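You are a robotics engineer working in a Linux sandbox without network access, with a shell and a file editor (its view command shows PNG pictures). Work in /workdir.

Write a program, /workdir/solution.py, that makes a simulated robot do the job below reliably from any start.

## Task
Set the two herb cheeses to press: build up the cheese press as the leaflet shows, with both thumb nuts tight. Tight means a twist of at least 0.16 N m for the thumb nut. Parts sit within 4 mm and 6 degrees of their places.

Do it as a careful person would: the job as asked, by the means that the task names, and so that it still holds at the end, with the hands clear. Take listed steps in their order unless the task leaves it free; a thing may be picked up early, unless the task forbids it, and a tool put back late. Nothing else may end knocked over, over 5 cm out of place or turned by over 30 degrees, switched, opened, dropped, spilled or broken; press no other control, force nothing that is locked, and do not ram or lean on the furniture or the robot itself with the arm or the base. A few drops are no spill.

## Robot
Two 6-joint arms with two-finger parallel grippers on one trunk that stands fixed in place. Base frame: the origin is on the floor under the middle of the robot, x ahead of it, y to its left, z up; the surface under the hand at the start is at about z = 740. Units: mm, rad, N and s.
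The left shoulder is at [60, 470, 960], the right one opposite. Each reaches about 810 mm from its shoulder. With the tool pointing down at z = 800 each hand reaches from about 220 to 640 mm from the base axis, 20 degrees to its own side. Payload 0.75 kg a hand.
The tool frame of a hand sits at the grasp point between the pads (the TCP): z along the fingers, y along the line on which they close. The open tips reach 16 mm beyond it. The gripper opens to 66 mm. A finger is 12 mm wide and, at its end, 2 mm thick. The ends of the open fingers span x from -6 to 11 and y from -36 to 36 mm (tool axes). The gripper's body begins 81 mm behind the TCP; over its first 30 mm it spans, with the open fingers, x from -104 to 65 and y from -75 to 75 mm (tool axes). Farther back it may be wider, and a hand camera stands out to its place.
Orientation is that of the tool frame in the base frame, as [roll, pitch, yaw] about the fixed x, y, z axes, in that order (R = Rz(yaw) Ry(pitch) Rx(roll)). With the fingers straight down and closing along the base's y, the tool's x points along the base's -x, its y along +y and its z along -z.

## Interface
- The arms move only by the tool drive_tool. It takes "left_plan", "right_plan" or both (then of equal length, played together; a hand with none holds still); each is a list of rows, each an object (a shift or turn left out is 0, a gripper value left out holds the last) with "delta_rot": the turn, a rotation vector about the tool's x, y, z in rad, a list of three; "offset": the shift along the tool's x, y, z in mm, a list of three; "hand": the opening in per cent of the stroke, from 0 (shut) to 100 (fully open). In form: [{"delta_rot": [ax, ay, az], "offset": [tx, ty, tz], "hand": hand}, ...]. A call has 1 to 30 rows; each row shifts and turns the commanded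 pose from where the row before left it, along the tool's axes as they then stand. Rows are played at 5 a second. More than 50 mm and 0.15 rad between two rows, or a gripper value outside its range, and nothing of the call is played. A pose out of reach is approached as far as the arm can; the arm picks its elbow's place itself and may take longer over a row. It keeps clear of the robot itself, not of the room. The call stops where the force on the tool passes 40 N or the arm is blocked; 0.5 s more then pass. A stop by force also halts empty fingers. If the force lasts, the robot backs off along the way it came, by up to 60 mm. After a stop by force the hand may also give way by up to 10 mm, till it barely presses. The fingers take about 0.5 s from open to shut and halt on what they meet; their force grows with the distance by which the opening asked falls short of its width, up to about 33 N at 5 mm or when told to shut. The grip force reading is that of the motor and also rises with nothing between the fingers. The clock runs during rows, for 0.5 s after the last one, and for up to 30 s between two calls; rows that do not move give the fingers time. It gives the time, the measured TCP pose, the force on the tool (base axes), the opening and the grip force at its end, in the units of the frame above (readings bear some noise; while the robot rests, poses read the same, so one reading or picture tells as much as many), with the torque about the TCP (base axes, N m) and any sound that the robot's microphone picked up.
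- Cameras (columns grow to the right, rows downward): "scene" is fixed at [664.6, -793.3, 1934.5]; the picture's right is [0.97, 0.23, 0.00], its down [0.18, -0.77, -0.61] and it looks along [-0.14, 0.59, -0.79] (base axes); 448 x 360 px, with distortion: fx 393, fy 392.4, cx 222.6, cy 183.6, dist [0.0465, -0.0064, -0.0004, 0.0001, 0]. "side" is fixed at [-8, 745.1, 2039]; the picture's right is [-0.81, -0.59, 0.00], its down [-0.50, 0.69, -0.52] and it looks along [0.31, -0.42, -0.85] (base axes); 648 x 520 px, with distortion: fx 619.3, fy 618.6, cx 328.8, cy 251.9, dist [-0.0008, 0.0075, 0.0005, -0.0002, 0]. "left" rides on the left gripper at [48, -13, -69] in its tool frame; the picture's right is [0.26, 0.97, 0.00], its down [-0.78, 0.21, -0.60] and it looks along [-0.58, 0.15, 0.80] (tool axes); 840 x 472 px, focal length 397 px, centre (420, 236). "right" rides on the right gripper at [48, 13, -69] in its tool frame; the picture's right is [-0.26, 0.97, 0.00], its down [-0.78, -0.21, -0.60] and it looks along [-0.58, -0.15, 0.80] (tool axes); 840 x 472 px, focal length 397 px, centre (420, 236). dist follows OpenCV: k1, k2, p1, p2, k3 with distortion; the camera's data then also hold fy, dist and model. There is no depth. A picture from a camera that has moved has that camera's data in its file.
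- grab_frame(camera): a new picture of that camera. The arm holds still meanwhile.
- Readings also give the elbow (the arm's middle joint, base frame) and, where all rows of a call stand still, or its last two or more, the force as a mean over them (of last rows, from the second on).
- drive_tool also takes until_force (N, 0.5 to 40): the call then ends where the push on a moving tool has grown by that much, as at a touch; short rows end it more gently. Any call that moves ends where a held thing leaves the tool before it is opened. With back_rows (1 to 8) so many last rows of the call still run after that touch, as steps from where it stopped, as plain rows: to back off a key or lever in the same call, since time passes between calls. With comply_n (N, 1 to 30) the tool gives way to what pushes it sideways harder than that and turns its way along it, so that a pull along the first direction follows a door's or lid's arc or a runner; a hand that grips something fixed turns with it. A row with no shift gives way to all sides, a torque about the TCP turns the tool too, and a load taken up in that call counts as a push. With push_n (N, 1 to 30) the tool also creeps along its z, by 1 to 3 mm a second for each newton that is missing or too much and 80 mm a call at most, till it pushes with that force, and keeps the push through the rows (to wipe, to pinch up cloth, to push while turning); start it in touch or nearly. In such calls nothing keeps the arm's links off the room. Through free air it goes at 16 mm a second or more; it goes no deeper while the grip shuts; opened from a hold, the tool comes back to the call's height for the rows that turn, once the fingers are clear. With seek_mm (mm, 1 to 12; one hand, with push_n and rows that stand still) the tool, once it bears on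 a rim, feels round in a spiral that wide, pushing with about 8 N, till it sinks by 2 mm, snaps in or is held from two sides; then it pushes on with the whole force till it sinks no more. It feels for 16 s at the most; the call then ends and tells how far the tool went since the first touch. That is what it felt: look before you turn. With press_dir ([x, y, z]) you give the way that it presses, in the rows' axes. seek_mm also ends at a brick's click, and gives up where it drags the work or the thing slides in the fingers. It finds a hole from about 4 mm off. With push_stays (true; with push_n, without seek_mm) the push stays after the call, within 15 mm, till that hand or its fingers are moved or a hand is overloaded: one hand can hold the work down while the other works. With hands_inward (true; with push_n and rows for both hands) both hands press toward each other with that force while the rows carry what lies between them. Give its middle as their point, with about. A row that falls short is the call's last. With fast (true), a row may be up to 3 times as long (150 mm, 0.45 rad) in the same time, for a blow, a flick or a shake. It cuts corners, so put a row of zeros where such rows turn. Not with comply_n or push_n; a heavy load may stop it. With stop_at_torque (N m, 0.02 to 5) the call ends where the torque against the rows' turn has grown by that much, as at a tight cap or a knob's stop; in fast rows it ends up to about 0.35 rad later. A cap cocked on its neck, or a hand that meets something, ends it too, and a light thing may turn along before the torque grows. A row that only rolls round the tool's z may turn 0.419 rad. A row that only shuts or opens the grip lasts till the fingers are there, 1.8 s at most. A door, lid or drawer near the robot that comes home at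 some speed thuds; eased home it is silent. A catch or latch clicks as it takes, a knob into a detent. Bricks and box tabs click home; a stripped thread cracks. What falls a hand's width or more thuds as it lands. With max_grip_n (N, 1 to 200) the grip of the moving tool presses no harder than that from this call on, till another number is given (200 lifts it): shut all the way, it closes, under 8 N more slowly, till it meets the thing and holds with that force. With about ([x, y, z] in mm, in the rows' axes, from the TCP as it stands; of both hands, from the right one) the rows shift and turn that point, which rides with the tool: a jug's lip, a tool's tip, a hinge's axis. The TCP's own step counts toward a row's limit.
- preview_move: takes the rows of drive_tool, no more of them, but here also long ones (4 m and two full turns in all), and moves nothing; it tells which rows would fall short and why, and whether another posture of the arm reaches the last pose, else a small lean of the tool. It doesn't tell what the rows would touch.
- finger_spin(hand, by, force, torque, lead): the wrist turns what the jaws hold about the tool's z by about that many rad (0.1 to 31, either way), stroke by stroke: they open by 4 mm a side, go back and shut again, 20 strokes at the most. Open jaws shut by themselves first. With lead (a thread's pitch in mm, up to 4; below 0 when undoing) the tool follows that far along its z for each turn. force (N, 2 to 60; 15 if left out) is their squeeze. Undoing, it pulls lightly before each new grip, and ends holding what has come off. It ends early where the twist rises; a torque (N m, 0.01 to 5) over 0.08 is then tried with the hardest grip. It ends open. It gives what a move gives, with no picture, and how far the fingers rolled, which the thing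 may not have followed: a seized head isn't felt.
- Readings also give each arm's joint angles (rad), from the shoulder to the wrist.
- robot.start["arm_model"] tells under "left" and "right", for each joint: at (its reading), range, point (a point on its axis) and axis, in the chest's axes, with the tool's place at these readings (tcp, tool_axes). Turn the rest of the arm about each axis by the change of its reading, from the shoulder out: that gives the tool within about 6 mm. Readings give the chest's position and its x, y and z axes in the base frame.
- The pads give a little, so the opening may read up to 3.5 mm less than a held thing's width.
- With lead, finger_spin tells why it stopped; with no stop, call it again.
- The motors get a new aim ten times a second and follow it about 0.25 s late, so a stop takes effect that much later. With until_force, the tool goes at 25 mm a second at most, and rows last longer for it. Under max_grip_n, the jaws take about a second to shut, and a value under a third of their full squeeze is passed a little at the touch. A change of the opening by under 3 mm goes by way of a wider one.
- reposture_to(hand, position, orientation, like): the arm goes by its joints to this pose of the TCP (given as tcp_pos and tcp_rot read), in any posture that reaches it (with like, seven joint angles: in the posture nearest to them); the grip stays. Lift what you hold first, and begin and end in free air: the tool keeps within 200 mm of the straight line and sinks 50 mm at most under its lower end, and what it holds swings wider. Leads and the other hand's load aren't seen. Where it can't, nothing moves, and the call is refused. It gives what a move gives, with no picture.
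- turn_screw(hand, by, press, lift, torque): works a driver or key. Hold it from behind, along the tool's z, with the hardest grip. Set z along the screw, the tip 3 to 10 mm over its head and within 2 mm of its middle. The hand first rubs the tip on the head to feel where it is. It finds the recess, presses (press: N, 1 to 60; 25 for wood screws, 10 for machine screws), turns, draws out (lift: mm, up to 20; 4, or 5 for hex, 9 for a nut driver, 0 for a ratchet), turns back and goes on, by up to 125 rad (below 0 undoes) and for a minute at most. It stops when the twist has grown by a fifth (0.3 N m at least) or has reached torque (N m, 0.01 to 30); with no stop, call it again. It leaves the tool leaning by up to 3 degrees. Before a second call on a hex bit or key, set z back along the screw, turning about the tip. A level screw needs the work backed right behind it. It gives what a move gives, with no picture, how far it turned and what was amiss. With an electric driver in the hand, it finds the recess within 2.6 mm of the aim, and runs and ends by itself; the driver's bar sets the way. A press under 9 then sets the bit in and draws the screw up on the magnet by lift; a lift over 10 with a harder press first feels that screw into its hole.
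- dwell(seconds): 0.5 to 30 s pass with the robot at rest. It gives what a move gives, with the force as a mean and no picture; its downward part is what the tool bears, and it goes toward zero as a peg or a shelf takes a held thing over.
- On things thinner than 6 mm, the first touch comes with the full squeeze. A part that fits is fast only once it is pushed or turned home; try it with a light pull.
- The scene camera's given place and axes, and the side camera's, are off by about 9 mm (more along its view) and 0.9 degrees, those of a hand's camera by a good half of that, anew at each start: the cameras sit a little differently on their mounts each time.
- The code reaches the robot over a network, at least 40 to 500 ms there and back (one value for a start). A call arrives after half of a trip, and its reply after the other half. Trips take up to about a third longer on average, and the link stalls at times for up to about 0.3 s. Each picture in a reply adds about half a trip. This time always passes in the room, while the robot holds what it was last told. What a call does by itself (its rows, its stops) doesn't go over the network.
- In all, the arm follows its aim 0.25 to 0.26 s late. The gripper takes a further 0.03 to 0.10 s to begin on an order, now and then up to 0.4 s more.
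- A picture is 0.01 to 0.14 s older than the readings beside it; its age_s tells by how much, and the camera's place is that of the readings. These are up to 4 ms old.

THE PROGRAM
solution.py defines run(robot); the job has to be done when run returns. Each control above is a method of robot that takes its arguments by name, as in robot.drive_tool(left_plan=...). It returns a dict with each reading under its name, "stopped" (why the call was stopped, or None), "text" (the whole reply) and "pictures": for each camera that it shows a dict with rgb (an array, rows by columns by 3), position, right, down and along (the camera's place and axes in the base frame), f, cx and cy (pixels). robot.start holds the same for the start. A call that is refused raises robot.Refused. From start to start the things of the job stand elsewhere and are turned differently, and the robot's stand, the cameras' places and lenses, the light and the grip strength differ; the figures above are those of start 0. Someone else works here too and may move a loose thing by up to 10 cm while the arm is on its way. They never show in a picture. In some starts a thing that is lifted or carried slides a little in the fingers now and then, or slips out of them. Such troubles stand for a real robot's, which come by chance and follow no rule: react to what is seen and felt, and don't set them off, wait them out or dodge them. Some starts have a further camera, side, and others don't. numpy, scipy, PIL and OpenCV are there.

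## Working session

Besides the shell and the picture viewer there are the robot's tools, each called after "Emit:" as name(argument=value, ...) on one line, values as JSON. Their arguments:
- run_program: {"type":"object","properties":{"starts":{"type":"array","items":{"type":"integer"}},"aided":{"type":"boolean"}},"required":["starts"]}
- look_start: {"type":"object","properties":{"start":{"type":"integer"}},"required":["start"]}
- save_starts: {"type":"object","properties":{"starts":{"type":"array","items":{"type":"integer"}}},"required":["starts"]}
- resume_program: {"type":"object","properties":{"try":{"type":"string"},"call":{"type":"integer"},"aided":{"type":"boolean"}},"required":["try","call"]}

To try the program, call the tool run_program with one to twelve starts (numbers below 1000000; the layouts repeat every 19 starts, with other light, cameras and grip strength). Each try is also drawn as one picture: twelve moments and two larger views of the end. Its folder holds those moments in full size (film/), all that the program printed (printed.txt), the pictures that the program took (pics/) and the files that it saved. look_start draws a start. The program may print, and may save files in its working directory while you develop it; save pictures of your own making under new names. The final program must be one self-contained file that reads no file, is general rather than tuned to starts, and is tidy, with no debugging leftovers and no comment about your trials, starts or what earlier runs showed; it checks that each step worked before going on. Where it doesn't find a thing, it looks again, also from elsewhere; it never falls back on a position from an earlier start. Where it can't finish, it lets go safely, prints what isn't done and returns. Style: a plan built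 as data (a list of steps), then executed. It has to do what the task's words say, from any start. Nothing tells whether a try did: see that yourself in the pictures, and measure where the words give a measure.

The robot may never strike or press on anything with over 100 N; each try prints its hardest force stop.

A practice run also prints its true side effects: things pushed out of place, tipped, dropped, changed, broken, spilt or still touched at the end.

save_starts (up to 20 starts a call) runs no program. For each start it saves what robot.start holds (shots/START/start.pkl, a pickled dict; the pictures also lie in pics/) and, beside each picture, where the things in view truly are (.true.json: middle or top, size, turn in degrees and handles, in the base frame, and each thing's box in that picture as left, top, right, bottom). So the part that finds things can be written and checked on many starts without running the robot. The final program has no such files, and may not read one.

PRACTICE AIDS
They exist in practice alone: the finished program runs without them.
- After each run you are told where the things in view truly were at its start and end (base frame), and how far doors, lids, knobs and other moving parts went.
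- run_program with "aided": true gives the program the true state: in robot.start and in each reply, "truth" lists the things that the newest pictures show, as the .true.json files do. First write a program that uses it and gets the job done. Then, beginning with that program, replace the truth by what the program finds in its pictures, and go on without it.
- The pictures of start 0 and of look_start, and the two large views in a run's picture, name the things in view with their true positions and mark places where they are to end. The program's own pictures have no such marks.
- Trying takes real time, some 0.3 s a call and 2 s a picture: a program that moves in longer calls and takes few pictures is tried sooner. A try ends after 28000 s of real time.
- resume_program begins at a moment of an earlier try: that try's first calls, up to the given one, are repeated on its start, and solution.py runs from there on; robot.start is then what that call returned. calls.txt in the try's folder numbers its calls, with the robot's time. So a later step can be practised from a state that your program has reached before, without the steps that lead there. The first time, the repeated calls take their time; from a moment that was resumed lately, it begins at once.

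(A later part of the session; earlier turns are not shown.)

```bash
cd /workdir/dev; cat src/e_planning.py
```

```text
# ---------------------------------------------------------------------------- room to move

CELL, MAP_CORNER, MAP_SHAPE = 2.0, np.array([0.0, -900.0]), (480, 900)
FINGERTIP = np.array([3.0, 0.0, 13.0])  # the point that the fingertips pinch
HAND_PIECES = [corners((-24, 22), (-75, 75), (-81, -111)), corners((20, 65), (-32, 32), (-58, -95)),
               corners((-104, -20), (-24, 24), (-98, -135)), corners((-40, 45), (-50, 50), (-111, -225))]


def skin(points, spacing):
    """Points all over the convex hull of the given ones."""
    faces = []
    for a, b, c in points[ConvexHull(points).simplices]:
        count = int(max(norm(b - a), norm(c - a), norm(c - b)) / spacing) + 1
        i, j = np.triu_indices(count + 1)
        faces.append(a + np.outer(i, b - a) / count + np.outer(count - j, c - a) / count)
    faces = np.vstack(faces)
    return np.vstack([points, faces[np.unique(np.rint(faces / spacing), axis=0, return_index=True)[1]]])


@functools.lru_cache(None)
def hand_skin(opening):
    return np.vstack([skin(piece, 4) for piece in finger_pieces(opening)] + [skin(piece, 7) for piece in HAND_PIECES])


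def forearm_skin(arm, pose):
    """Points on the underside of the forearm when the tool has this pose."""
    elbow, wrist = (at[:3, 3] for at in joint_frames(arm.side, arm.joints_for(pose))[2:4])
    across = np.outer(np.linspace(-45, 45, 12), unit(cross(wrist - elbow, UP))) - 45 * UP
    return (np.linspace(elbow, wrist, 36)[:, None] + across).reshape(-1, 3)


def cells_of(points):
    cells = np.rint((points[..., :2] - MAP_CORNER) / CELL).astype(np.int32)
    return np.clip(cells, 0, np.subtract(MAP_SHAPE, 1))


def disc(radius):
    return cv2.getStructuringElement(cv2.MORPH_ELLIPSE, (2 * round(radius / CELL) + 1,) * 2)


class Clutter:
    """Where the bare table has been seen, and where something that is no part, such as the leaflet."""
    SPOTS = corners(*(corner + CELL * np.arange(0, size, 2) for corner, size in zip(MAP_CORNER, MAP_SHAPE)), (TABLE,))

    def __init__(self):
        self.bare, self.foreign = np.zeros((2, len(self.SPOTS)), bool)

    def add(self, world, camera, picture):
        labels, free = world.unexplained(camera, picture, world.in_view(camera))
        local = apply(inv(camera), self.SPOTS)
        near = np.flatnonzero((local[:, 2] > 30) & (norm(local, axis=1) < 900))
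        pixels = pixels_of(local[near])
        self.bare[near] |= lookup(labels, pixels) == LABEL["table"]
        self.foreign[near] |= lookup(free & (labels != LABEL["unseen"]), pixels)

    def as_map(self, flags):
        return flags.reshape(MAP_SHAPE[0] // 2, -1).repeat(2, 0).repeat(2, 1).astype(np.uint8)

    def heights(self):
        """A small unknown patch counts as a stray part, a large one as tall as the leaflet."""
        unknown = cv2.morphologyEx(self.as_map(self.foreign & ~self.bare), cv2.MORPH_OPEN, disc(8))
        unknown[:cells_of(WORK_AREA[0] + 40)[0]] = unknown[:, self.as_map(self.bare).sum(0) * CELL < 200] = 0
        _, patches, stats, _ = cv2.connectedComponentsWithStats(unknown)
        large = stats[:, cv2.CC_STAT_AREA] * CELL ** 2 > 9000
        heights = (unknown * np.where(large, 270, 50)[patches]).astype(np.float32)
        heights[:cells_of(WORK_AREA[0] - 10)[0]] = 110  # the slab that carries the arms
        return heights


class Terrain:
    """The height of everything on the table, grown by several margins."""
    MARGINS = (2, 4, 6, 10, 16, 24)

    def __init__(self, things, heights):
        for thing in things:
            pose = thing.pose()
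            for prism in thing.prisms:
                layer, outline = np.zeros_like(heights), apply(pose, prism.vertices)
                cv2.fillConvexPoly(layer, cv2.convexHull(cells_of(outline)[:, ::-1].copy()), outline[:, 2].max() - TABLE)
                if prism.cavity and tilt_of(pose) < 10 * DEG:
                    floor = apply(pose, prism.cavity.rim + UP * prism.cavity.low)
                    cv2.fillPoly(layer, [cells_of(floor)[:, ::-1].copy()], floor[:, 2].max() - TABLE)
                np.maximum(heights, layer, out=heights)
        self.taken = heights > 0
        self.grown = np.stack([TABLE + cv2.dilate(heights + np.float32(margin) * self.taken, disc(margin))
                               for margin in self.MARGINS], -1)

    def shortfalls(self, points):
        """For each margin, how far the points would have to rise to keep it."""
        rows, columns = cells_of(points).T
        return (self.grown[rows, columns] - points[:, 2:]).max(0)

    def clearance(self, points):
        return max((margin for margin, lack in zip(self.MARGINS, self.shortfalls(points)) if lack <= 0), default=0)


# ---------------------------------------------------------------------------- choosing grasps and ways

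LONGEST_REACH = 600.0  # from the shoulder to the wrist
JOINT_RANGES = np.array([[-2.0, -1.5, 0.3, -2.6, 0.3, -2.95], [2.0, 1.15, 2.8, 2.6, 2.1, 2.95]])
TILTS = np.array([0, 12, -12, 22, -22, 31, -31, 39, -39, 46, -46]) * DEG

# A grip: the pinched point in the part's frame, the heading at which the jaws close across it,
# the width between the jaws, a lean of the hand towards one jaw, and a cost.
Grip = namedtuple("Grip", "point heading width lean cost", defaults=(0, 0))
GRIPS = {
    "tray": [Grip((0, 43.5, 11), heading, 3) for heading in (0, np.pi)]
    + [Grip((83.5, 0, 11), heading, 3, cost=6) for heading in (-np.pi / 2, np.pi / 2)],
    "grid": [Grip((0, 0, 25), np.pi / 2, 8), Grip((0, 0, 25), 0, 30, cost=3)],
    "mould": [Grip((0, 0, 48), 0, 60)],
    "cheese": [Grip((0, 0, 37), 0, 51)],
    "follower": [Grip((0, 0, 30), 0, 26)],
    "bar": [Grip((0, 0, 9), 0, 32)] + [Grip((0, 0, 10), 0, 32, lean * DEG, abs(lean) / 2) for lean in (-18, -10, 10, 18)],
    "spring": [Grip((0, 0, 25), 0, 17.4)],
    "washer": [Grip((0, 0, 0), 0, 24)],
    "nut": [Grip((0, 0, 11), 0, 31)],
}

PICK_HOVER = 55.0
STROKE_STEP = 7.5 * DEG
KNOB, PAD = np.array([0, 0, 12.0]), np.array([1.5, 0, 12])  # the points of nut and tool that meet for turning

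# A way to hold a part, and a transfer: the tool's pose on the part, and the part's pose at the end.
Way = namedtuple("Way", "arm grip tilt")
Transfer = namedtuple("Transfer", "cost arm grip grasp goal")


def pointing(heading, tilt, lean=0.0):
    """The tool's turn with its fingers down, tilted towards the heading; its camera is at the rear."""
    return spin(heading) @ frame(turn=(0, np.pi - tilt, 0)) @ frame(turn=(lean, 0, 0))


@functools.lru_cache(None)
def grasp_of(grip, tilt):
    """The tool's pose in the part's frame, with the fingertips just above the part's underside at least."""
    grasp = frame(grip.point) @ pointing(grip.heading, tilt, grip.lean) @ frame(-FINGERTIP)
    lowest = apply(grasp, finger_pieces(grip.width)[0]).min(0)[2]
    return rise(max(0.0, 1.2 - lowest)) @ grasp


def gape(width):
    """The opening with which the fingers come down around a part and leave it."""
    return min(66, round(width) + 12)


@functools.lru_cache(None)
def symmetries(kind):
    count = KINDS[kind].turns or 24
    return np.array([spin(2 * np.pi * number / count) for number in range(count)])


def roomy_gape(width, pose, terrain):
    """As wide an opening as the things around leave room for."""
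    wider = [min(66, gape(width) + more) for more in (16, 8)]
    return next((opening for opening in wider if terrain.clearance(apply(pose, hand_skin(opening))) >= 6), gape(width))


def within_reach(arm, pose, extra=-2):
    """The pose, drawn in towards the shoulder as far as need be."""
    wrist = arm.wrist(pose)
    excess = norm(wrist[:2]) - np.sqrt(max((LONGEST_REACH + extra) ** 2 - wrist[2] ** 2, 0))
    return frame(-max(excess, 0) * unit(wrist * (1, 1, 0))) @ pose


def strain(arm, poses):
    """How awkward these poses are for the arm; infinite where they are out of its range."""
    joints = arm.joints_for(poses)
    stretch = norm(arm.wrist(poses), axis=-1)
    allowed = ((joints > JOINT_RANGES[0]) & (joints < JOINT_RANGES[1])).all(-1) & (stretch < LONGEST_REACH)
    return np.where(allowed, (np.maximum(stretch - 560, 0) / 18) ** 2 + joints ** 2 @ (0, 0, 0, 2, 0, 0.05), np.inf)


def crowding(arm, pose, opening, terrain):
    """How close the arm comes to things at this pose and on its way down to it; infinite if it touches."""
    points = apply(pose, hand_skin(opening))
    clearance = min(terrain.clearance(points), points[hand_skin(opening)[:, 2] < -30, 2].min() - TABLE - 4)
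    if clearance >= 2:
        clearance = min(clearance, 0.6 * terrain.clearance(forearm_skin(arm, pose)))
    for lifted in (rise(height) @ pose for height in (70, 130, 190)):
        if clearance >= 2 and norm(arm.wrist(lifted)) > LONGEST_REACH:
            clearance = min(clearance, terrain.clearance(apply(within_reach(arm, lifted), hand_skin(opening))))
    return 16 / clearance if clearance >= 2 else np.inf


def ways_for(arms, kind):
    return [Way(*way) for way in itertools.product(arms, GRIPS[kind], TILTS)]


def easiest(arm, tools, hover, opening, terrain):
    """The cost and the number of the easiest of some tool poses, each reached from above."""
    strains = strain(arm, np.vstack([tools, rise(hover) @ tools])).reshape(2, -1).max(0)
    best = (np.inf, 0)
    for number in np.argsort(strains):
        if strains[number] + 1 >= best[0]:
            break
        best = min(best, (strains[number] + crowding(arm, tools[number], opening, terrain), number))
    return best


def holds(ways, kind, pose, hover, terrain):
    """For each way in which a part can be held at this pose: the cost and the turn to use."""
    found = {way: easiest(way.arm, pose @ symmetries(kind) @ grasp_of(way.grip, way.tilt), hover,
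                          gape(way.grip.width), terrain) for way in ways}
    return {way: (cost, symmetries(kind)[number]) for way, (cost, number) in found.items() if cost < np.inf}


def transfer_between(starts, ends, goal):
    """The easiest transfer, given the holds at its start and at its end; None if they share no way."""
    transfers = [Transfer(starts[way][0] + ends[way][0] + way.grip.cost + (way.tilt / (20 * DEG)) ** 2,
                          way.arm, way.grip, starts[way][1] @ grasp_of(way.grip, way.tilt),
                          goal @ ends[way][1] @ inv(starts[way][1])) for way in starts if way in ends]
    return min(transfers, key=lambda transfer: transfer.cost, default=None)


def longest_stroke(arms, pose, terrain):
    """The arm that can turn a nut at this pose the farthest in one go, and the tool's poses on the nut."""
    count, strokes = round(2 * np.pi / STROKE_STEP), []
    for arm, tilt in itertools.product(arms, np.r_[TILTS, 53 * DEG]):
        grasps = np.array([frame(KNOB) @ pointing(-number * STROKE_STEP, tilt) @ frame(-PAD) for number in range(count)])
        tools = pose @ grasps
        usable = np.isfinite(strain(arm, tools)) & np.isfinite(strain(arm, rise(-12) @ tools))
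        usable &= np.r_[abs(np.diff(arm.joints_for(tools), axis=0)).max(1) < 0.5, True]
        for number in np.flatnonzero(usable):
            usable[number] = crowding(arm, rise(-12) @ tools[number], 50, terrain) < 3
        order = np.roll(np.arange(count), -usable.argmin())
        run = max(np.split(order, np.flatnonzero(~usable[order])), key=len)[1:]
        strokes.append((len(run) * np.cos(tilt) ** 2, len(strokes), arm, grasps[run]))
    return max(strokes)[2:]


def free_places(kind, terrain, clutter, near):
    """Poses in which a part can stand clear of everything else, the nearest to a point first."""
    room = cv2.morphologyEx(clutter.as_map(clutter.bare), cv2.MORPH_CLOSE, disc(30)) & ~terrain.taken
    room = cv2.distanceTransform(room, cv2.DIST_L2, 5) * CELL
    footprint = np.vstack([KINDS[kind].prisms[0].rim * share for share in (1, 0.5, 0)])
    places = []
    for spot, heading in itertools.product(corners(np.arange(260, 640, 30), np.arange(-600, 601, 30), (TABLE,)),
                                           np.arange(6) * np.pi / 6 if KINDS[kind].turns else [0]):
        pose = frame(spot, (0, 0, heading))
        space = room[tuple(cells_of(apply(pose, footprint)).T)].min()
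        if space > 14:
            places.append((norm(spot[:2] - near[:2]) - 4 * min(space, 45), len(places), pose))
    return [pose for _, _, pose in sorted(places)]


def vantages(arms, spot, distance, terrain, last=None):
    """Arms and tool poses from which the hand camera sees a spot, each from another side than the last."""
    options = []
    for arm, heading, tilt in itertools.product(arms, np.arange(16) * np.pi / 8, np.radians([-25, -10, 5, 20, 35])):
        camera = pointing(heading, tilt) @ arm.mount
        ray = unit(rays_of(camera, np.array([[CENTRE[0], 125]]))[0])
        pose = frame(spot - distance * ray - camera[:3, 3]) @ pointing(heading, tilt)
        cost = strain(arm, pose) + (np.arccos(-ray[2]) / (25 * DEG)) ** 2
        if cost < 12 and terrain.clearance(np.vstack([apply(pose, hand_skin(66)), forearm_skin(arm, pose)])) > 20:
            options.append([cost, arm, pose])
    pose = last and last.pose()
    while options:
        for option in options if last else ():
            option[0] += 3 * (option[1] is not last) + 8 * max(0, option[2][:3, 1] @ pose[:3, 1])
        _, last, pose = options.pop(int(np.argmin([option[0] for option in options])))
        yield last, pose


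def route(arm, goal, terrain, load):
    """Tool poses that lead to the goal: straight up, across as low as is safe, and straight down.
    The load is a set of points that ride with the tool."""
    start, end = arm.joints, arm.joints_for(goal)
    count = 2 + int(max(abs(end - start) / (0.05, 0.06, 0.08, 0.12, 0.1, 0.13)))
    poses = [arm.pose_at(joints) for joints in np.linspace(start, end, count)]
    body = np.vstack([hand_skin(66), hand_skin(20), load])

    def lifted(pose, level):
        return within_reach(arm, rise(level - pose[2, 3]) @ pose)

    levels = np.array([pose[2, 3] for pose in poses])
    for _ in range(3):
        for number, pose in enumerate(lifted(*pair) for pair in zip(poses, levels)):
            points = np.vstack([apply(pose, body), forearm_skin(arm, pose)])
            levels[number] += max(0, terrain.shortfalls(points)[-1] + 12, TABLE + 90 - points[:, 2].min())
        levels = np.minimum(np.maximum.accumulate(levels), np.maximum.accumulate(levels[::-1])[::-1])
        levels = np.maximum(levels, np.maximum(np.r_[levels[1:], 0], np.r_[0, levels[:-1]]) - 10)

    def leg(pose, level):
        return [lifted(pose, height) for height in np.linspace(pose[2, 3], level, 2 + int(abs(level - pose[2, 3]) / 30))]

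    across = [lifted(*pair) for pair in zip(poses, levels)]
    return leg(poses[0], levels[0]) + across[:1] + across + across[-1:] + leg(goal, levels[-1])[:0:-1] + [goal]
```

```bash
cd /workdir/dev; cat src/f_arm.py
```

```text
# ---------------------------------------------------------------------------- driving an arm

FRICTION = np.array([5, 11, 5.5, 8, 2.5, 5]) / 1000  # how far a turning joint trails its aim
TOUCH = 3.5  # N of upward force, beyond that in free air, that tell of a contact


class Arm(Chain):
    """An arm on the robot. `aim` is the commanded posture; the soft joints trail it."""
    PLAY = np.array([1, 0, 0, 0, 0, 1], bool)  # joints that trail by friction alone, without a load

    def __init__(self, robot, side):
        super().__init__(side)
        self.robot, self.parked, self.adrift = robot, False, True
        self.sag = self.free_lag = self.droop = np.zeros(6)
        self.transfer = None
        self.read(robot.start)
        self.aim = self.joints_at_look = self.joints

    def read(self, reply):
        turn = Rotation.from_euler("xyz", reply[f"{self.side}_tcp_rot"]).as_rotvec()
        self.joints = backward(self.side, frame(reply[f"{self.side}_tcp_pos"], turn))
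        self.opening = reply[f"{self.side}_opening"]
        self.twist = reply[f"{self.side}_ft_torque"][2]
        self.posture = list(reply[f"{self.side}_joint angles"])
        self.force = np.array(reply[f"{self.side}_ft_force"])

    def send(self, rows, **options):
        """Play rows, and tell whether they ended at the torque that was asked for."""
        for first in range(0, len(rows), 30):
            reply = self.robot.drive_tool(**{f"{self.side}_plan": rows[first:first + 30]}, **options)
            self.read(reply)
            if reply["stopped"] or "out of reach" in reply["text"]:
                self.aim, self.adrift = self.joints, True
                if "torque grew" in str(reply["stopped"]):
                    return True
                raise Setback(f"the {self.side} arm stopped short ({reply['stopped'] or 'out of reach'})")
        return False

    def rows_to(self, aims, pace=40.0, swing=0.145):
        """The rows that take the aim through these postures."""
        rows = []
        for aim in aims:
            aim = np.maximum(aim, (-9, -9, 0.3, -9, -9, -9))
            step = inv(forward(self.side, self.aim)) @ forward(self.side, aim)
            turn = turn_of(step)
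            count = 1 + int(max(norm(step[:3, 3]) / pace, norm(turn) / swing))
            rows += [{"offset": (frame(turn=-turn * done / count)[:3, :3] @ step[:3, 3] / count).tolist(),
                      "delta_rot": (turn / count).tolist()} for done in range(count)]
            self.aim = aim
        return rows

    def anchor(self):
        """Rows only shift the aim, which drifts and is reset by stops; this sets it outright, in free air."""
        pose = forward(self.side, self.aim)
        self.read(self.robot.reposture_to(hand=self.side, position=pose[:3, 3].tolist(),
                                          orientation=Rotation.from_matrix(pose[:3, :3]).as_euler("xyz").tolist(),
                                          like=self.posture))
        self.adrift = False

    def follow(self, poses, opening=None):
        rows = self.rows_to([self.joints_for(pose) + self.sag for pose in poses])
        self.send(rows + ([] if opening is None else [jaws(opening)]))

    def learn_sag(self):
        self.sag = self.sag + np.where(self.PLAY, 0, 0.3 * (self.aim - self.joints - self.sag))

    def open_to(self, opening):
        self.send([jaws(opening), {}])

    def shut(self, force):
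        self.send([jaws(0), {}], max_grip_n=force)

    def grips(self, width):
        return max(width - 4.5, 0.8) < self.opening < width + 3

    def nudge(self, motion):
        """A short move of the aim. A joint that is stuck in its play gets the push that frees it."""
        aim = self.joints_for(motion @ self.pose_at(self.aim))
        sense = np.sign(aim - self.aim) * (self.PLAY & (abs(aim - self.aim) > 0.0007))
        self.send(self.rows_to([aim + sense * np.maximum(0, 0.004 - sense * (self.aim - self.joints))], pace=12))

    def steer(self, goal, point, step, band):
        """Go down by a step, and correct what is more than the band off the goal's line. Smaller
        errors are left alone, since every correction sets the joints' friction off anew."""
        pose, axes = self.pose(), spin(self.joints[0])[:3, :3]
        gap, turn = (apply(goal, point) - apply(pose, point)) @ axes, turn_of(goal @ inv(pose)) @ axes
        shift = axes @ (gap * (abs(gap) > band) * (0.8, 1, 0)) - step * UP
        self.nudge(frame(shift) @ about(apply(pose, point), axes @ (0.7 * turn * (abs(turn) > 0.008))))

    def lower(self, goal, probes, gate, slack, beyond=0.0):
        """Go straight down to the goal, or beyond it, till something is met; return how far above it
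        the tool ends. At the gate's height, first get the probes (points that ride with the tool)
        within slack of their line."""
        free, lined_up = [], False
        for _ in range(60):
            gaps = apply(self.pose(), probes) - apply(goal, probes)
            height, astray = gaps[:, 2].mean(), norm(gaps[:, :2], axis=1).max()
            trace("lower", height=height, astray=astray, force=self.force)  #dbg
            if not lined_up:
                free.append(self.force[2])
                self.free_lag = self.aim - self.joints
                if height < gate + 1.5:
                    lined_up, slack = astray < slack or height < gate - 2.5, slack * 1.1
            if height < 0.6 - beyond or self.force[2] - np.median(free) > TOUCH:
                break
            if lined_up:
                step = min(np.clip(0.6 * min(height, gate - 4 - height), 3.5, 12), height + beyond + 0.5)
            else:
                step = np.clip(0.6 * (height - gate), 1.5, 30)
            self.steer(goal, probes.mean(0), step, 0.5 if not lined_up else 1 if height > gate - 9 else 2)
        return height

    def relax(self):
        """Take back the push with which the tool bears on something."""
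        self.send(self.rows_to([self.joints + np.where(self.PLAY, 0, self.free_lag)]))

    def lift(self, height):
        """Go straight up after going down, allowing for the joints' friction to reverse."""
        was, lag = self.pose(), np.where(self.PLAY, 0, self.free_lag)
        wanted = [self.joints_for(within_reach(self, rise(part) @ was, 2)) for part in np.linspace(0, height, 5)[1:]]
        lag = lag + 2 * FRICTION * (0, 1, 1, 0, 1, 0) * np.tanh((wanted[1] - self.joints) / 0.008)
        self.send(self.rows_to([joints + lag for joints in wanted]))
        trace("lift", moved=(self.pose() - was)[:3, 3] @ spin(self.joints[0])[:3, :3], flip=1e3 * (self.aim - self.joints - self.free_lag), way=1e3 * (wanted[1] - self.joints_for(was)))  #dbg

    def learn_droop(self):
        """After going down: the joints' lag without the part that is due to friction."""
        came = np.tanh((self.joints - self.joints_for(rise(12) @ self.pose())) / 0.004)
        self.droop = np.where(self.PLAY, 0, self.aim - self.joints - FRICTION * came)

    def sweep(self, poses, swing=0.145, **options):
        """Follow a smooth path closely, leading each joint by its friction."""
        wanted = np.array([self.joints_for(pose) for pose in poses])
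        leads = FRICTION * np.tanh(np.diff(wanted, axis=0) / 0.004)
        return self.send(self.rows_to(wanted[1:] + self.droop + leads, swing=swing), **options)

    def sweep_to(self, poses):
        """Follow a path with open fingers, and bring the pads to within a few millimetres of its end."""
        self.sweep(poses)
        for _ in range(4):
            if norm(apply(self.pose(), PAD) - apply(poses[-1], PAD)) < 2.8:
                return
            lack = 0.7 * (self.joints_for(poses[-1]) - self.joints)
            self.droop = self.droop + 0.7 * lack
            self.send(self.rows_to([self.aim + lack]))
        raise Setback(f"the {self.side} hand does not settle around the nut")

    def wring(self, centre, enough):
        """Turn clockwise by small steps till the twist reads enough or the pads slip off; return the reading."""
        start = apply(self.pose(), PAD)
        for _ in range(14):
            self.nudge(about(centre, -2 * DEG * UP))
            trace("wring", twist=self.twist, slid=apply(self.pose(), PAD) - start)  #dbg
            if self.twist > enough or norm(apply(self.pose(), PAD) - start) > 4:
                break
        return self.twist

    def picture(self):
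        picture = Picture(self.robot.grab_frame(camera=self.side)["pictures"][self.side]["rgb"],
                          self.joints, self.opening, self.tint)
        self.tint = picture.tint
        return picture


def jaws(opening):
    """A row that only sets the gripper."""
    return {"hand": float(np.clip(opening / 0.66, 0, 100))}
```

```bash
cd /workdir/dev; cat src/g_job.py
```

```text
# ---------------------------------------------------------------------------- the job

# Views of the table from an arm: its swing towards the middle, the tool's distance from the shoulder
# and its height, and the hand's turn and tilt in degrees.
VIEWS = [(-8, 290, 1080, 0, -15), (14, 290, 1080, 0, -15), (36, 290, 1080, 0, -15), (58, 330, 1080, 0, -15),
         (40, 400, 1010, 0, 15), (20, 450, 1020, 75, 0), (35, 430, 1020, -85, 10), (5, 400, 1010, 0, 15)]
PARKED = (-10, 260, 1040, 0, 0)

# How far a part may be from where it is thought to be, as shifts and turns.
IN_FINGERS = np.array([2.5, 0.4, 2.5, 1.5 * DEG, 5 * DEG, 2 * DEG])
SEATED = np.array([1, 1, 0.8, 0.5 * DEG, 0.5 * DEG, 1 * DEG])
AMISS = np.array([4, 4, 5, 5 * DEG, 5 * DEG, 3 * DEG])
JOSTLED = np.array([0.6, 0.6, 0, 0, 0, 0.3 * DEG])

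TIPS = corners((3,), (-30, 30), (16,))
PITCH, NUT_HOME, NUT_GAPE = 1.25, 171.0, 50
TIGHT = 0.16 + 0.07  # N m beyond the free-running twist: what is asked, and a margin for the reading
ATTEMPTS = 8


def view_pose(arm, swing, distance, height, turn, tilt):
    inward = 1 if arm.side == "right" else -1
    spot = SHOULDERS[arm.side] * (1, 1, 0) + apply(spin(inward * swing * DEG), (distance, 0, height))
    return frame(spot) @ pointing(inward * (swing + turn) * DEG, tilt * DEG)


def turned_like(kind, pose, model):
    """Of the poses in which a part looks the same, the one whose heading is nearest to the model's."""
    angle = bearing((inv(pose) @ model)[:2, 0])
    return pose @ spin(np.pi * round(angle / np.pi) if KINDS[kind].turns else angle)


def in_place(thing, seat):
    error = inv(turned_like(thing.kind, seat, thing.pose())) @ thing.pose()
    return norm(error[:2, 3]) < 3.5 and error[2, 3] < 3.5 and norm(turn_of(error)) < 8 * DEG


class Job:
    def __init__(self, robot):
        self.arms = [Arm(robot, side) for side in SHOULDERS]
        self.world, self.clutter = World(self.arms), Clutter()
        self.parts = {}

    # ------------------------------------------------------------------------ moving and looking

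    def terrain(self, *without):
        if not self.parts:
            return Terrain([], np.full(MAP_SHAPE, ROD_TOP, np.float32))
        return Terrain([thing for thing in self.world.things if thing not in without and thing.parent not in self.arms],
                       self.clutter.heights())

    def held_by(self, arm):
        return next((thing for thing in self.world.things if thing.parent is arm), None)

    def travel(self, arm, goal, opening=None):
        """Move one arm to a pose, with the other one out of the way."""
        for other in self.arms:
            if other is not arm and not other.parked:
                self.park(other)
        self.move(arm, goal, opening)

    def move(self, arm, goal, opening=None):
        thing = self.held_by(arm)
        load = np.zeros((0, 3)) if thing is None else apply(
            thing.local, np.vstack([skin(prism.vertices, 12) for prism in thing.prisms]))
        arm.parked = False
        if arm.adrift:
            arm.follow([within_reach(arm, rise(50) @ arm.pose())])
            arm.anchor()
        arm.follow(route(arm, goal, self.terrain(), load), opening)
        arm.learn_sag()

    def park(self, arm):
        self.move(arm, view_pose(arm, *PARKED))
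        arm.parked = True

    def look(self, arm, widest=12):
        picture = arm.picture()
        picture.mask_fingers(arm.mount)
        before_look(self, arm, picture, widest)  #dbg
        self.world.observe(arm, picture, widest)
        self.clutter.add(self.world, arm.camera(), picture)
        show(self, arm, picture)  #dbg
        return arm, picture

    def inspect(self, spot, distance, count, last=None):
        """Look at a spot from several sides, other than that from which an arm has looked last."""
        views = []
        for arm, pose in itertools.islice(vantages(self.arms, spot, distance, self.terrain(), last), count):
            self.travel(arm, pose, 66)
            views.append(self.look(arm))
        return views

    def survey(self):
        """Look over the table with both hands, calibrate the arms and find the parts."""
        self.parts.clear()
        self.world.forget()
        views = []
        for arm in self.arms:
            for view in VIEWS:
                self.travel(arm, view_pose(arm, *view), 66)
                views.append((arm, arm.picture()))
            pictures = [picture for _, picture in views[-len(VIEWS):]]
            arm.mount = find_mount(pictures, MOUNTS[arm.side])
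            for picture in pictures:
                picture.mask_fingers(arm.mount)
        postures = [arm.joints for arm in self.arms]
        align_roughly(views)
        for arm, picture in reversed(views):
            self.world.observe(arm, picture)
        self.world.covariance *= 9
        for arm, picture in views:
            self.world.observe(arm, picture)
            self.clutter.add(self.world, arm.camera(), picture)
            show(self, arm, picture)  #dbg
        for arm, joints in zip(self.arms, postures):
            arm.joints = joints
        if not self.world.loose("base"):
            raise Setback("the press's base was not found")
        base = self.parts["base"] = self.world.loose("base")[0]
        base.pinned = True
        self.inspect(base.pose()[:3, 3] + 40 * UP, 320, 3)
        return True

    def press_seen(self):
        """Whether the last picture agrees with where the press is thought to stand."""
        sighting = pooled([part.sighting for part in self.parts.values()])
        return sighting.share < 0.15 or sighting.sharp > 0.33

    def find_press(self):
        """Look at the press from above, and enter it anew if it has been moved."""
        base = self.parts["base"]
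        for arm, pose in itertools.islice(vantages(self.arms, base.pose()[:3, 3], 430, self.terrain()), 5):
            self.travel(arm, pose, 66)
            self.world.doubt(base, 4 * JOSTLED)
            _, picture = self.look(arm, 26)
            if base.seen() and self.press_seen():
                return
            unexplained = self.world.unexplained(arm.camera(), picture, [])
            for _, found, kind in self.world.discover(arm.camera(), *unexplained):
                if kind == "base":
                    for other in self.world.things[:]:
                        if other.parent is None and not other.pinned and base.prisms[0].distance(
                                apply(inv(found), other.pose()[:3, 3])) < 5:
                            self.world.drop(other)
                    self.world.put(base, turned_like(kind, found, base.pose()), ON_TABLE)
                    self.world.fit(arm, picture, 26)
        raise Setback("the press was not found again")

    def to_fit(self, kind):
        return KINDS[kind].count - sum(part.kind == kind for part in self.parts.values())

    def search(self, kind, near=None):
        """Look about till all parts of a kind are accounted for, first where one was seen last."""
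        views = [(arm, view_pose(arm, *view)) for arm in self.arms for view in VIEWS]
        if near is not None:
            views = [*itertools.islice(vantages(self.arms, near, 360, self.terrain()), 4), *views]
        for arm, pose in views:
            if len(self.world.loose(kind)) >= self.to_fit(kind):
                break
            self.travel(arm, pose, 66)
            self.look(arm)

    def lose(self, thing):
        """Strike a part off and look for it."""
        near = thing.pose()[:3, 3]
        if thing in self.world.things:
            self.world.drop(thing)
        self.search(thing.kind, np.r_[near[:2], TABLE])

    # ------------------------------------------------------------------------ picking and placing

    def plan(self, kind, goal, hover):
        """How to take the next part, which one, and whether it goes straight to the goal. It goes by
        way of a place on the table if no arm can do it in one go."""
        if not self.world.loose(kind):
            self.search(kind)
        things = self.world.loose(kind)[:self.to_fit(kind)]
        if not things:
            raise Setback(f"no {kind} was found")
        ways, terrains = ways_for(self.arms, kind), {thing: self.terrain(thing) for thing in things}
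        ends = holds(ways, kind, goal, hover, terrains[things[0]])
        starts = {thing: holds(ways, kind, thing.pose(), PICK_HOVER, terrains[thing]) for thing in things}
        plans = [(transfer_between(starts[thing], ends, goal), thing) for thing in things]
        if any(transfer for transfer, _ in plans):
            return *min((plan for plan in plans if plan[0]), key=lambda plan: plan[0].cost), True
        self.dbg = ends, starts  #dbg
        for thing in things if ends else ():
            relays = []
            for place in free_places(kind, terrains[thing], self.clutter, goal[:3, 3]) if starts[thing] else ():
                first = transfer_between(starts[thing], holds(starts[thing], kind, place, PICK_HOVER, terrains[thing]), place)
                second = first and transfer_between(holds(ends, kind, place, PICK_HOVER, terrains[thing]), ends, goal)
                if second:
                    relays.append((first.cost + second.cost, len(relays), first))
                if len(relays) == 8:
                    break
            if relays:
                return min(relays)[2], thing, False
        self.inspect(things[0].pose()[:3, 3], 330, 2)
        raise Setback(f"no arm can bring the {kind} to its place")

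    def confirm(self, arm, thing):
        """Look whether a loose part is still where it was."""
        before = thing.pose()
        self.world.doubt(thing, (2, 2, 0, 0, 0, 1 * DEG))
        self.look(arm, 26)
        trace("hover", sighting=thing.sighting, moved=(thing.pose() - before)[:3, 3])  #dbg
        if not (thing in self.world.things and thing.seen()):
            self.lose(thing)
            raise Setback(f"the {thing.kind} is not where it was")
        if norm((thing.pose() - before)[:3, 3]) > 10:
            raise Setback(f"the {thing.kind} has been moved")

    def take(self, thing, transfer):
        arm, grip, planned = transfer.arm, transfer.grip, thing.pose()
        tips = TIPS * (1, grip.width / 60, 1)
        gate = max(prism.high for prism in thing.prisms) - apply(transfer.grasp, TIPS)[:, 2].min() + 6

        def target():
            return turned_like(thing.kind, thing.pose(), planned) @ transfer.grasp

        self.travel(arm, rise(PICK_HOVER) @ target(), 66)
        arm.anchor()
        self.confirm(arm, thing)
        arm.open_to(roomy_gape(grip.width, target(), self.terrain(thing)))
        arm.lower(rise(gate + 4) @ target(), tips, 0, 2)
        self.confirm(arm, thing)
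        if arm.lower(target(), tips, gate, 1) < 2.5:
            arm.shut(12 if thing.kind == "cheese" else 200)
            trace("shut", opening=arm.opening)  #dbg
            if arm.grips(grip.width):
                aside = apply(inv(arm.pose()) @ target(), FINGERTIP)[1]
                self.world.put(thing, frame(-aside * arm.pose()[:3, 1]) @ thing.pose(), IN_FINGERS * 0.3, arm, FINGERTIP)
                arm.transfer = transfer
                return arm.lift(25)
        arm.open_to(gape(grip.width))
        arm.lift(40)
        self.lose(thing)
        raise Setback(f"the fingers missed the {thing.kind}")

    def check_hold(self, arm, thing, looseness):
        """Look at the part in the fingers, which may have slid."""
        if not arm.grips(arm.transfer.grip.width):
            raise Setback(f"the {thing.kind} has left the fingers")
        self.world.doubt(thing, IN_FINGERS * looseness, FINGERTIP)
        self.look(arm, 36)
        trace("held", sighting=thing.sighting, at=thing.local[:3, 3], axis=thing.local[:3, 2],  #dbg
              press=pooled([part.sighting for part in self.parts.values()]))  #dbg
        for _ in range(0 if thing.seen() else 2):
            self.world.doubt(thing, IN_FINGERS * 3, FINGERTIP)
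            self.look(arm, 36)
            if thing.seen():
                break

    def stance(self, arm, thing, pose, hover):
        """The easiest pose of the tool that gives the held part this pose, or None."""
        tools = pose @ symmetries(thing.kind) @ inv(thing.local)
        cost, number = easiest(arm, tools, hover, gape(arm.transfer.grip.width), self.terrain())
        return tools[number] if cost < np.inf else None

    def bring(self, arm, thing, seat, model, entry, slack, beyond):
        """Lower the held part into its seat, a function that gives its pose as it is known at the time.
        The tool keeps the heading of the model pose."""
        def tool_pose():
            return turned_like(thing.kind, seat(), model @ thing.local) @ inv(thing.local)

        for _ in range(4):
            self.travel(arm, rise(entry + 35) @ tool_pose())
            self.check_hold(arm, thing, 1)
            if norm(turn_of(inv(model) @ tool_pose())) > 8 * DEG:
                model = self.stance(arm, thing, seat(), entry + 35)
                if model is None:
                    raise Setback(f"the {thing.kind} has turned too far in the fingers")
                continue
            if not self.press_seen():
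                raise Setback("the press is not where it was")
            probes = apply(thing.local, thing.prisms[0].rim[::8] * 0.85)
            arm.lower(rise(entry + 9) @ tool_pose(), probes, 0, 2)
            self.check_hold(arm, thing, 0.3)
            short = arm.lower(tool_pose(), probes, entry + 5, slack, beyond)
            self.check_hold(arm, thing, 0.4)
            for _ in range(2):
                if 3.5 < short < entry - 6:
                    arm.lift(6)
                    short = arm.lower(tool_pose(), probes, short + 3, 1.2, beyond)
                    self.check_hold(arm, thing, 0.4)
            trace("placed", short=short, error=(inv(seat()) @ thing.pose())[:3, 3], tilt=tilt_of(thing.pose()) / DEG)  #dbg
            if in_place(thing, seat()):
                return
            arm.lift(15)
            self.world.doubt(self.parts["base"], 3 * JOSTLED)
        raise Setback(f"the {thing.kind} does not go into its place")

    def let_go(self, arm, thing, support, parent):
        """Open the fingers and draw back; the part is taken to settle straight down on its support's level."""
        near = inv(support) @ thing.pose()
        arm.relax()
        arm.open_to(roomy_gape(arm.transfer.grip.width, arm.pose(), self.terrain()))
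        self.world.put(thing, support @ frame(near[:3, 3] * (1, 1, 0), UP * bearing(near[:2, 0])), SEATED, parent)
        arm.lift(30)
        self.move(arm, within_reach(arm, rise(45) @ arm.pose()), 66)

    def set_down(self, arm, thing, tool):
        place = frame((tool @ thing.local)[:3, 3] * (1, 1, 0) + UP * TABLE, UP * bearing((tool @ thing.local)[:2, 0]))
        self.bring(arm, thing, lambda: place, tool, 0, 3, 3)
        self.let_go(arm, thing, place, None)
        self.look(arm)

    def check_seat(self, arm, thing, seat):
        """Look at a part from above and from the side. It counts as seated unless it is not there, or a
        pose outside of its place suits the pictures better."""
        start = self.world.snapshot()
        views = [self.look(arm), *self.inspect(apply(seat(), thing.prisms[0].middle), 260, 1, arm)]
        hoped = self.world.snapshot()
        self.world.restore(start)
        seated = pooled(self.world.review(views, thing, 12))
        self.world.restore(start)
        self.world.doubt(thing, AMISS)
        amiss = pooled(self.world.review(views, thing, 26))
        trace("seat", seated=seated, amiss=amiss, error=(inv(seat()) @ thing.pose())[:3, 3], tilt=tilt_of(thing.pose()) / DEG)  #dbg
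        if amiss.sharp < max(seated.sharp + 0.12, 0.45):
            self.world.restore(hoped)
            if seated.share > 0.1 and (seated.coloured < 0.5 or seated.sharp < 0.2):
                self.lose(thing)
                raise Setback(f"the {thing.kind} did not stay in the press")
        elif not in_place(thing, seat()) or tilt_of(thing.pose()) > 4 * DEG:
            self.world.put(thing, thing.pose(), SEATED)
            raise Setback(f"the {thing.kind} sits askew")

    def fit(self, kind, name, support, place, entry, slack, drop=0):
        """Put a part at a place on its support, and tell whether it is there yet. The part begins to
        engage at `entry` above the pose in which it is let go, lined up to within `slack`, and then
        slides down by `drop`."""
        def seat():
            return self.parts[support].pose() @ frame(place)

        transfer, thing, direct = self.plan(kind, seat() @ rise(drop), entry + 35)
        trace("plan", arm=transfer.arm.side, cost=transfer.cost, direct=direct,  #dbg
              tilt=180 - tilt_of(transfer.grasp) / DEG, at=thing.pose()[:3, 3])  #dbg
        arm, tool = transfer.arm, transfer.goal @ transfer.grasp
        self.take(thing, transfer)
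        if not direct:
            self.set_down(arm, thing, tool)
            return False
        self.world.doubt(self.parts[support], JOSTLED)
        self.bring(arm, thing, lambda: seat() @ rise(drop), tool, entry, slack, 0 if drop else 3)
        self.let_go(arm, thing, seat(), self.parts["base"])
        self.check_seat(arm, thing, seat)
        self.parts[name] = thing
        return True

    # ------------------------------------------------------------------------ screwing

    def straddle(self, arm, nut, grasps):
        """Look at a nut and lower the open fingers around it, midway in the stroke; return the stroke's poses."""
        self.travel(arm, within_reach(arm, rise(45) @ frame(nut.pose()[:3, 3]) @ grasps[len(grasps) // 2]), 66)
        arm.anchor()
        self.world.doubt(self.parts["base"], JOSTLED)
        self.world.doubt(nut, (0, 0, 1.5, 0, 0, 10 * DEG))
        self.look(arm, 18)
        trace("nut", sighting=nut.sighting, at=nut.local[:3, 3])  #dbg
        if nut.sighting.coloured < 0.5:
            raise Setback("the nut is not seen on its rod")
        tools = frame(nut.pose()[:3, 3]) @ grasps
        arm.open_to(NUT_GAPE)
        if arm.lower(tools[len(tools) // 2], TIPS * (1, 0.5, 1), 18, 1.5) > 3:
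            raise Setback("the fingers do not get around the nut")
        arm.learn_droop()
        return tools

    def grip_nut(self, arm):
        arm.shut(200)
        if not arm.grips(GRIPS["nut"][0].width):
            raise Setback("the fingers missed the nut")

    def run_down(self, arm, nut, tools, twists):
        """Screw a nut down by about one and a half turns, and tell whether it has come to a stop.
        The twists that are read while it runs free are added to the list."""
        angle = (len(tools) - 1) * STROKE_STEP
        sink, back = PITCH * angle / (2 * np.pi), tools[len(tools) // 2::-1]
        pressed = np.array([rise(-depth) for depth in np.linspace(1.5, 1.5 + sink, len(tools))])
        for _ in range(1 + int(8 / angle)):
            arm.sweep_to(back)
            self.grip_nut(arm)
            nearly_home = nut.local[2, 3] - sink < NUT_HOME + 1.8
            stopped = arm.sweep(pressed @ tools, 0.05 if nearly_home else 0.145, stop_at_torque=0.14)
            trace("stroke", stopped=stopped, twist=arm.twist, force=arm.force, off=apply(arm.pose(), PAD) - apply(nut.pose(), KNOB))  #dbg
            if not stopped:
                twists.append(arm.twist)
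                nut.local = nut.local @ rise(-sink) @ spin(-angle)
            arm.open_to(NUT_GAPE)
            if stopped:
                break
            tools = rise(-sink) @ tools
            back = tools[::-1]
        return stopped

    def tighten(self, name):
        """Run a nut down to its washer, then twist it till the wrist's torque shows that it is tight."""
        nut, twists, stopped = self.parts[name], [], False
        on_rod = [part for part in self.parts.values() if norm((part.pose() - nut.pose())[:2, 3]) < 6]
        arm, grasps = longest_stroke(self.arms, frame(nut.pose()[:3, 3]), self.terrain(*on_rod))
        trace("arc", arm=arm.side, n=len(grasps), tilt=180 - tilt_of(grasps[0]) / DEG)  #dbg
        for _ in range(9):
            tools = self.straddle(arm, nut, grasps)
            if not stopped or nut.local[2, 3] > NUT_HOME + 2.5:
                stopped = self.run_down(arm, nut, tools, twists)
                continue
            enough = np.median([0.1, *twists]) + TIGHT
            arm.sweep_to(tools[len(tools) // 2:max(len(tools) // 2 - 3, 0):-1])
            self.grip_nut(arm)
            twist, stopped = arm.wring(nut.pose()[:3, 3], enough), False
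            arm.open_to(NUT_GAPE)
            if twist > enough:
                print(f"The {name} is tight: {twist - enough + TIGHT:.2f} N m beyond its free run.")
                return True
        raise Setback(f"the {name} does not get tight")

    # ------------------------------------------------------------------------ setbacks

    def free_hands(self):
        """Set a part that is still held down on a free spot, and look for one that has been lost."""
        for arm in self.arms:
            thing = self.held_by(arm)
            if thing is None:
                if arm.opening < 36:
                    arm.open_to(round(arm.opening) + 14)
            elif not arm.grips(arm.transfer.grip.width):
                self.lose(thing)
            else:
                places = free_places(thing.kind, self.terrain(), self.clutter, thing.pose()[:3, 3])
                stances = (self.stance(arm, thing, place, PICK_HOVER) for place in places)
                tool = next((tool for tool in stances if tool is not None), None)
                if tool is None:
                    raise Setback(f"there is no spot on which to set the {thing.kind} down")
                self.set_down(arm, thing, tool)

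    def recover(self):
        self.free_hands()
        if self.parts and not self.press_seen():
            self.find_press()

    def clear_away(self):
        self.free_hands()
        for arm in self.arms:
            if not arm.parked:
                self.park(arm)
        return True


Step = namedtuple("Step", "title action details")


def fit(name, support, place, entry, slack, drop=0):
    return Step(f"fit the {name}", Job.fit, (name.split()[-1], name, support, place, entry, slack, drop))


def on_rod(name, side, height, slack):
    return fit(name, "base", (side * ROD_X, 0, height), ROD_TOP - height, slack)


PAIR = (("first", -1), ("second", 1))
PLAN = [
    Step("find the parts", Job.survey, ()),
    fit("tray", "base", (0, 0, 13), 12, 0.8),
    fit("grid", "tray", (0, 0, 4), 18, 0.8),
    *[fit(f"{which} mould", "grid", (side * RING_X, 0, 5), 7, 0.7) for which, side in PAIR],
    *[fit(f"{which} cheese", f"{which} mould", (0, 0, 4), 26, 0.8, drop=30) for which, _ in PAIR],
    *[fit(f"{which} follower", f"{which} mould", (0, 0, 50), 10, 0.6) for which, _ in PAIR],
    on_rod("bar", 0, 112, 0.7),
    *[on_rod(f"{which} spring", side, 128, 0.6) for which, side in PAIR],
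    *[on_rod(f"{which} washer", side, 164, 0.6) for which, side in PAIR],
    *[on_rod(f"{which} nut", side, 178, 0.5) for which, side in PAIR],
    *[Step(f"tighten the {which} nut", Job.tighten, (f"{which} nut",)) for which, _ in PAIR],
]


def persevere(job, step, setbacks):
    """Try a step till it has worked, clearing up after each setback; tell whether it has."""
    upset = False
    for _ in range(ATTEMPTS):
        try:
            if upset:
                job.recover()
            upset = False
            if step.action(job, *step.details):
                return True
        except setbacks as setback:
            print(f"Setback while trying to {step.title}: {setback}")
            trace("SETBACK", why=str(setback))  #dbg
            upset = True
    return False


def run(robot):
    job, setbacks = Job(robot), (Setback, robot.Refused, np.linalg.LinAlgError)
    to_do = list(PLAN)
    job, to_do = resume(job, to_do)  #dbg
    while to_do and persevere(job, to_do[0], setbacks):
        to_do.pop(0)
        checkpoint(job, to_do)  #dbg
    if not persevere(job, Step("clear the hands", Job.clear_away, ()), setbacks):
        print("The hands could not be cleared.")
    print("Not done: " + "; ".join(step.title for step in to_do) if to_do else "The cheeses are set to press.")
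```

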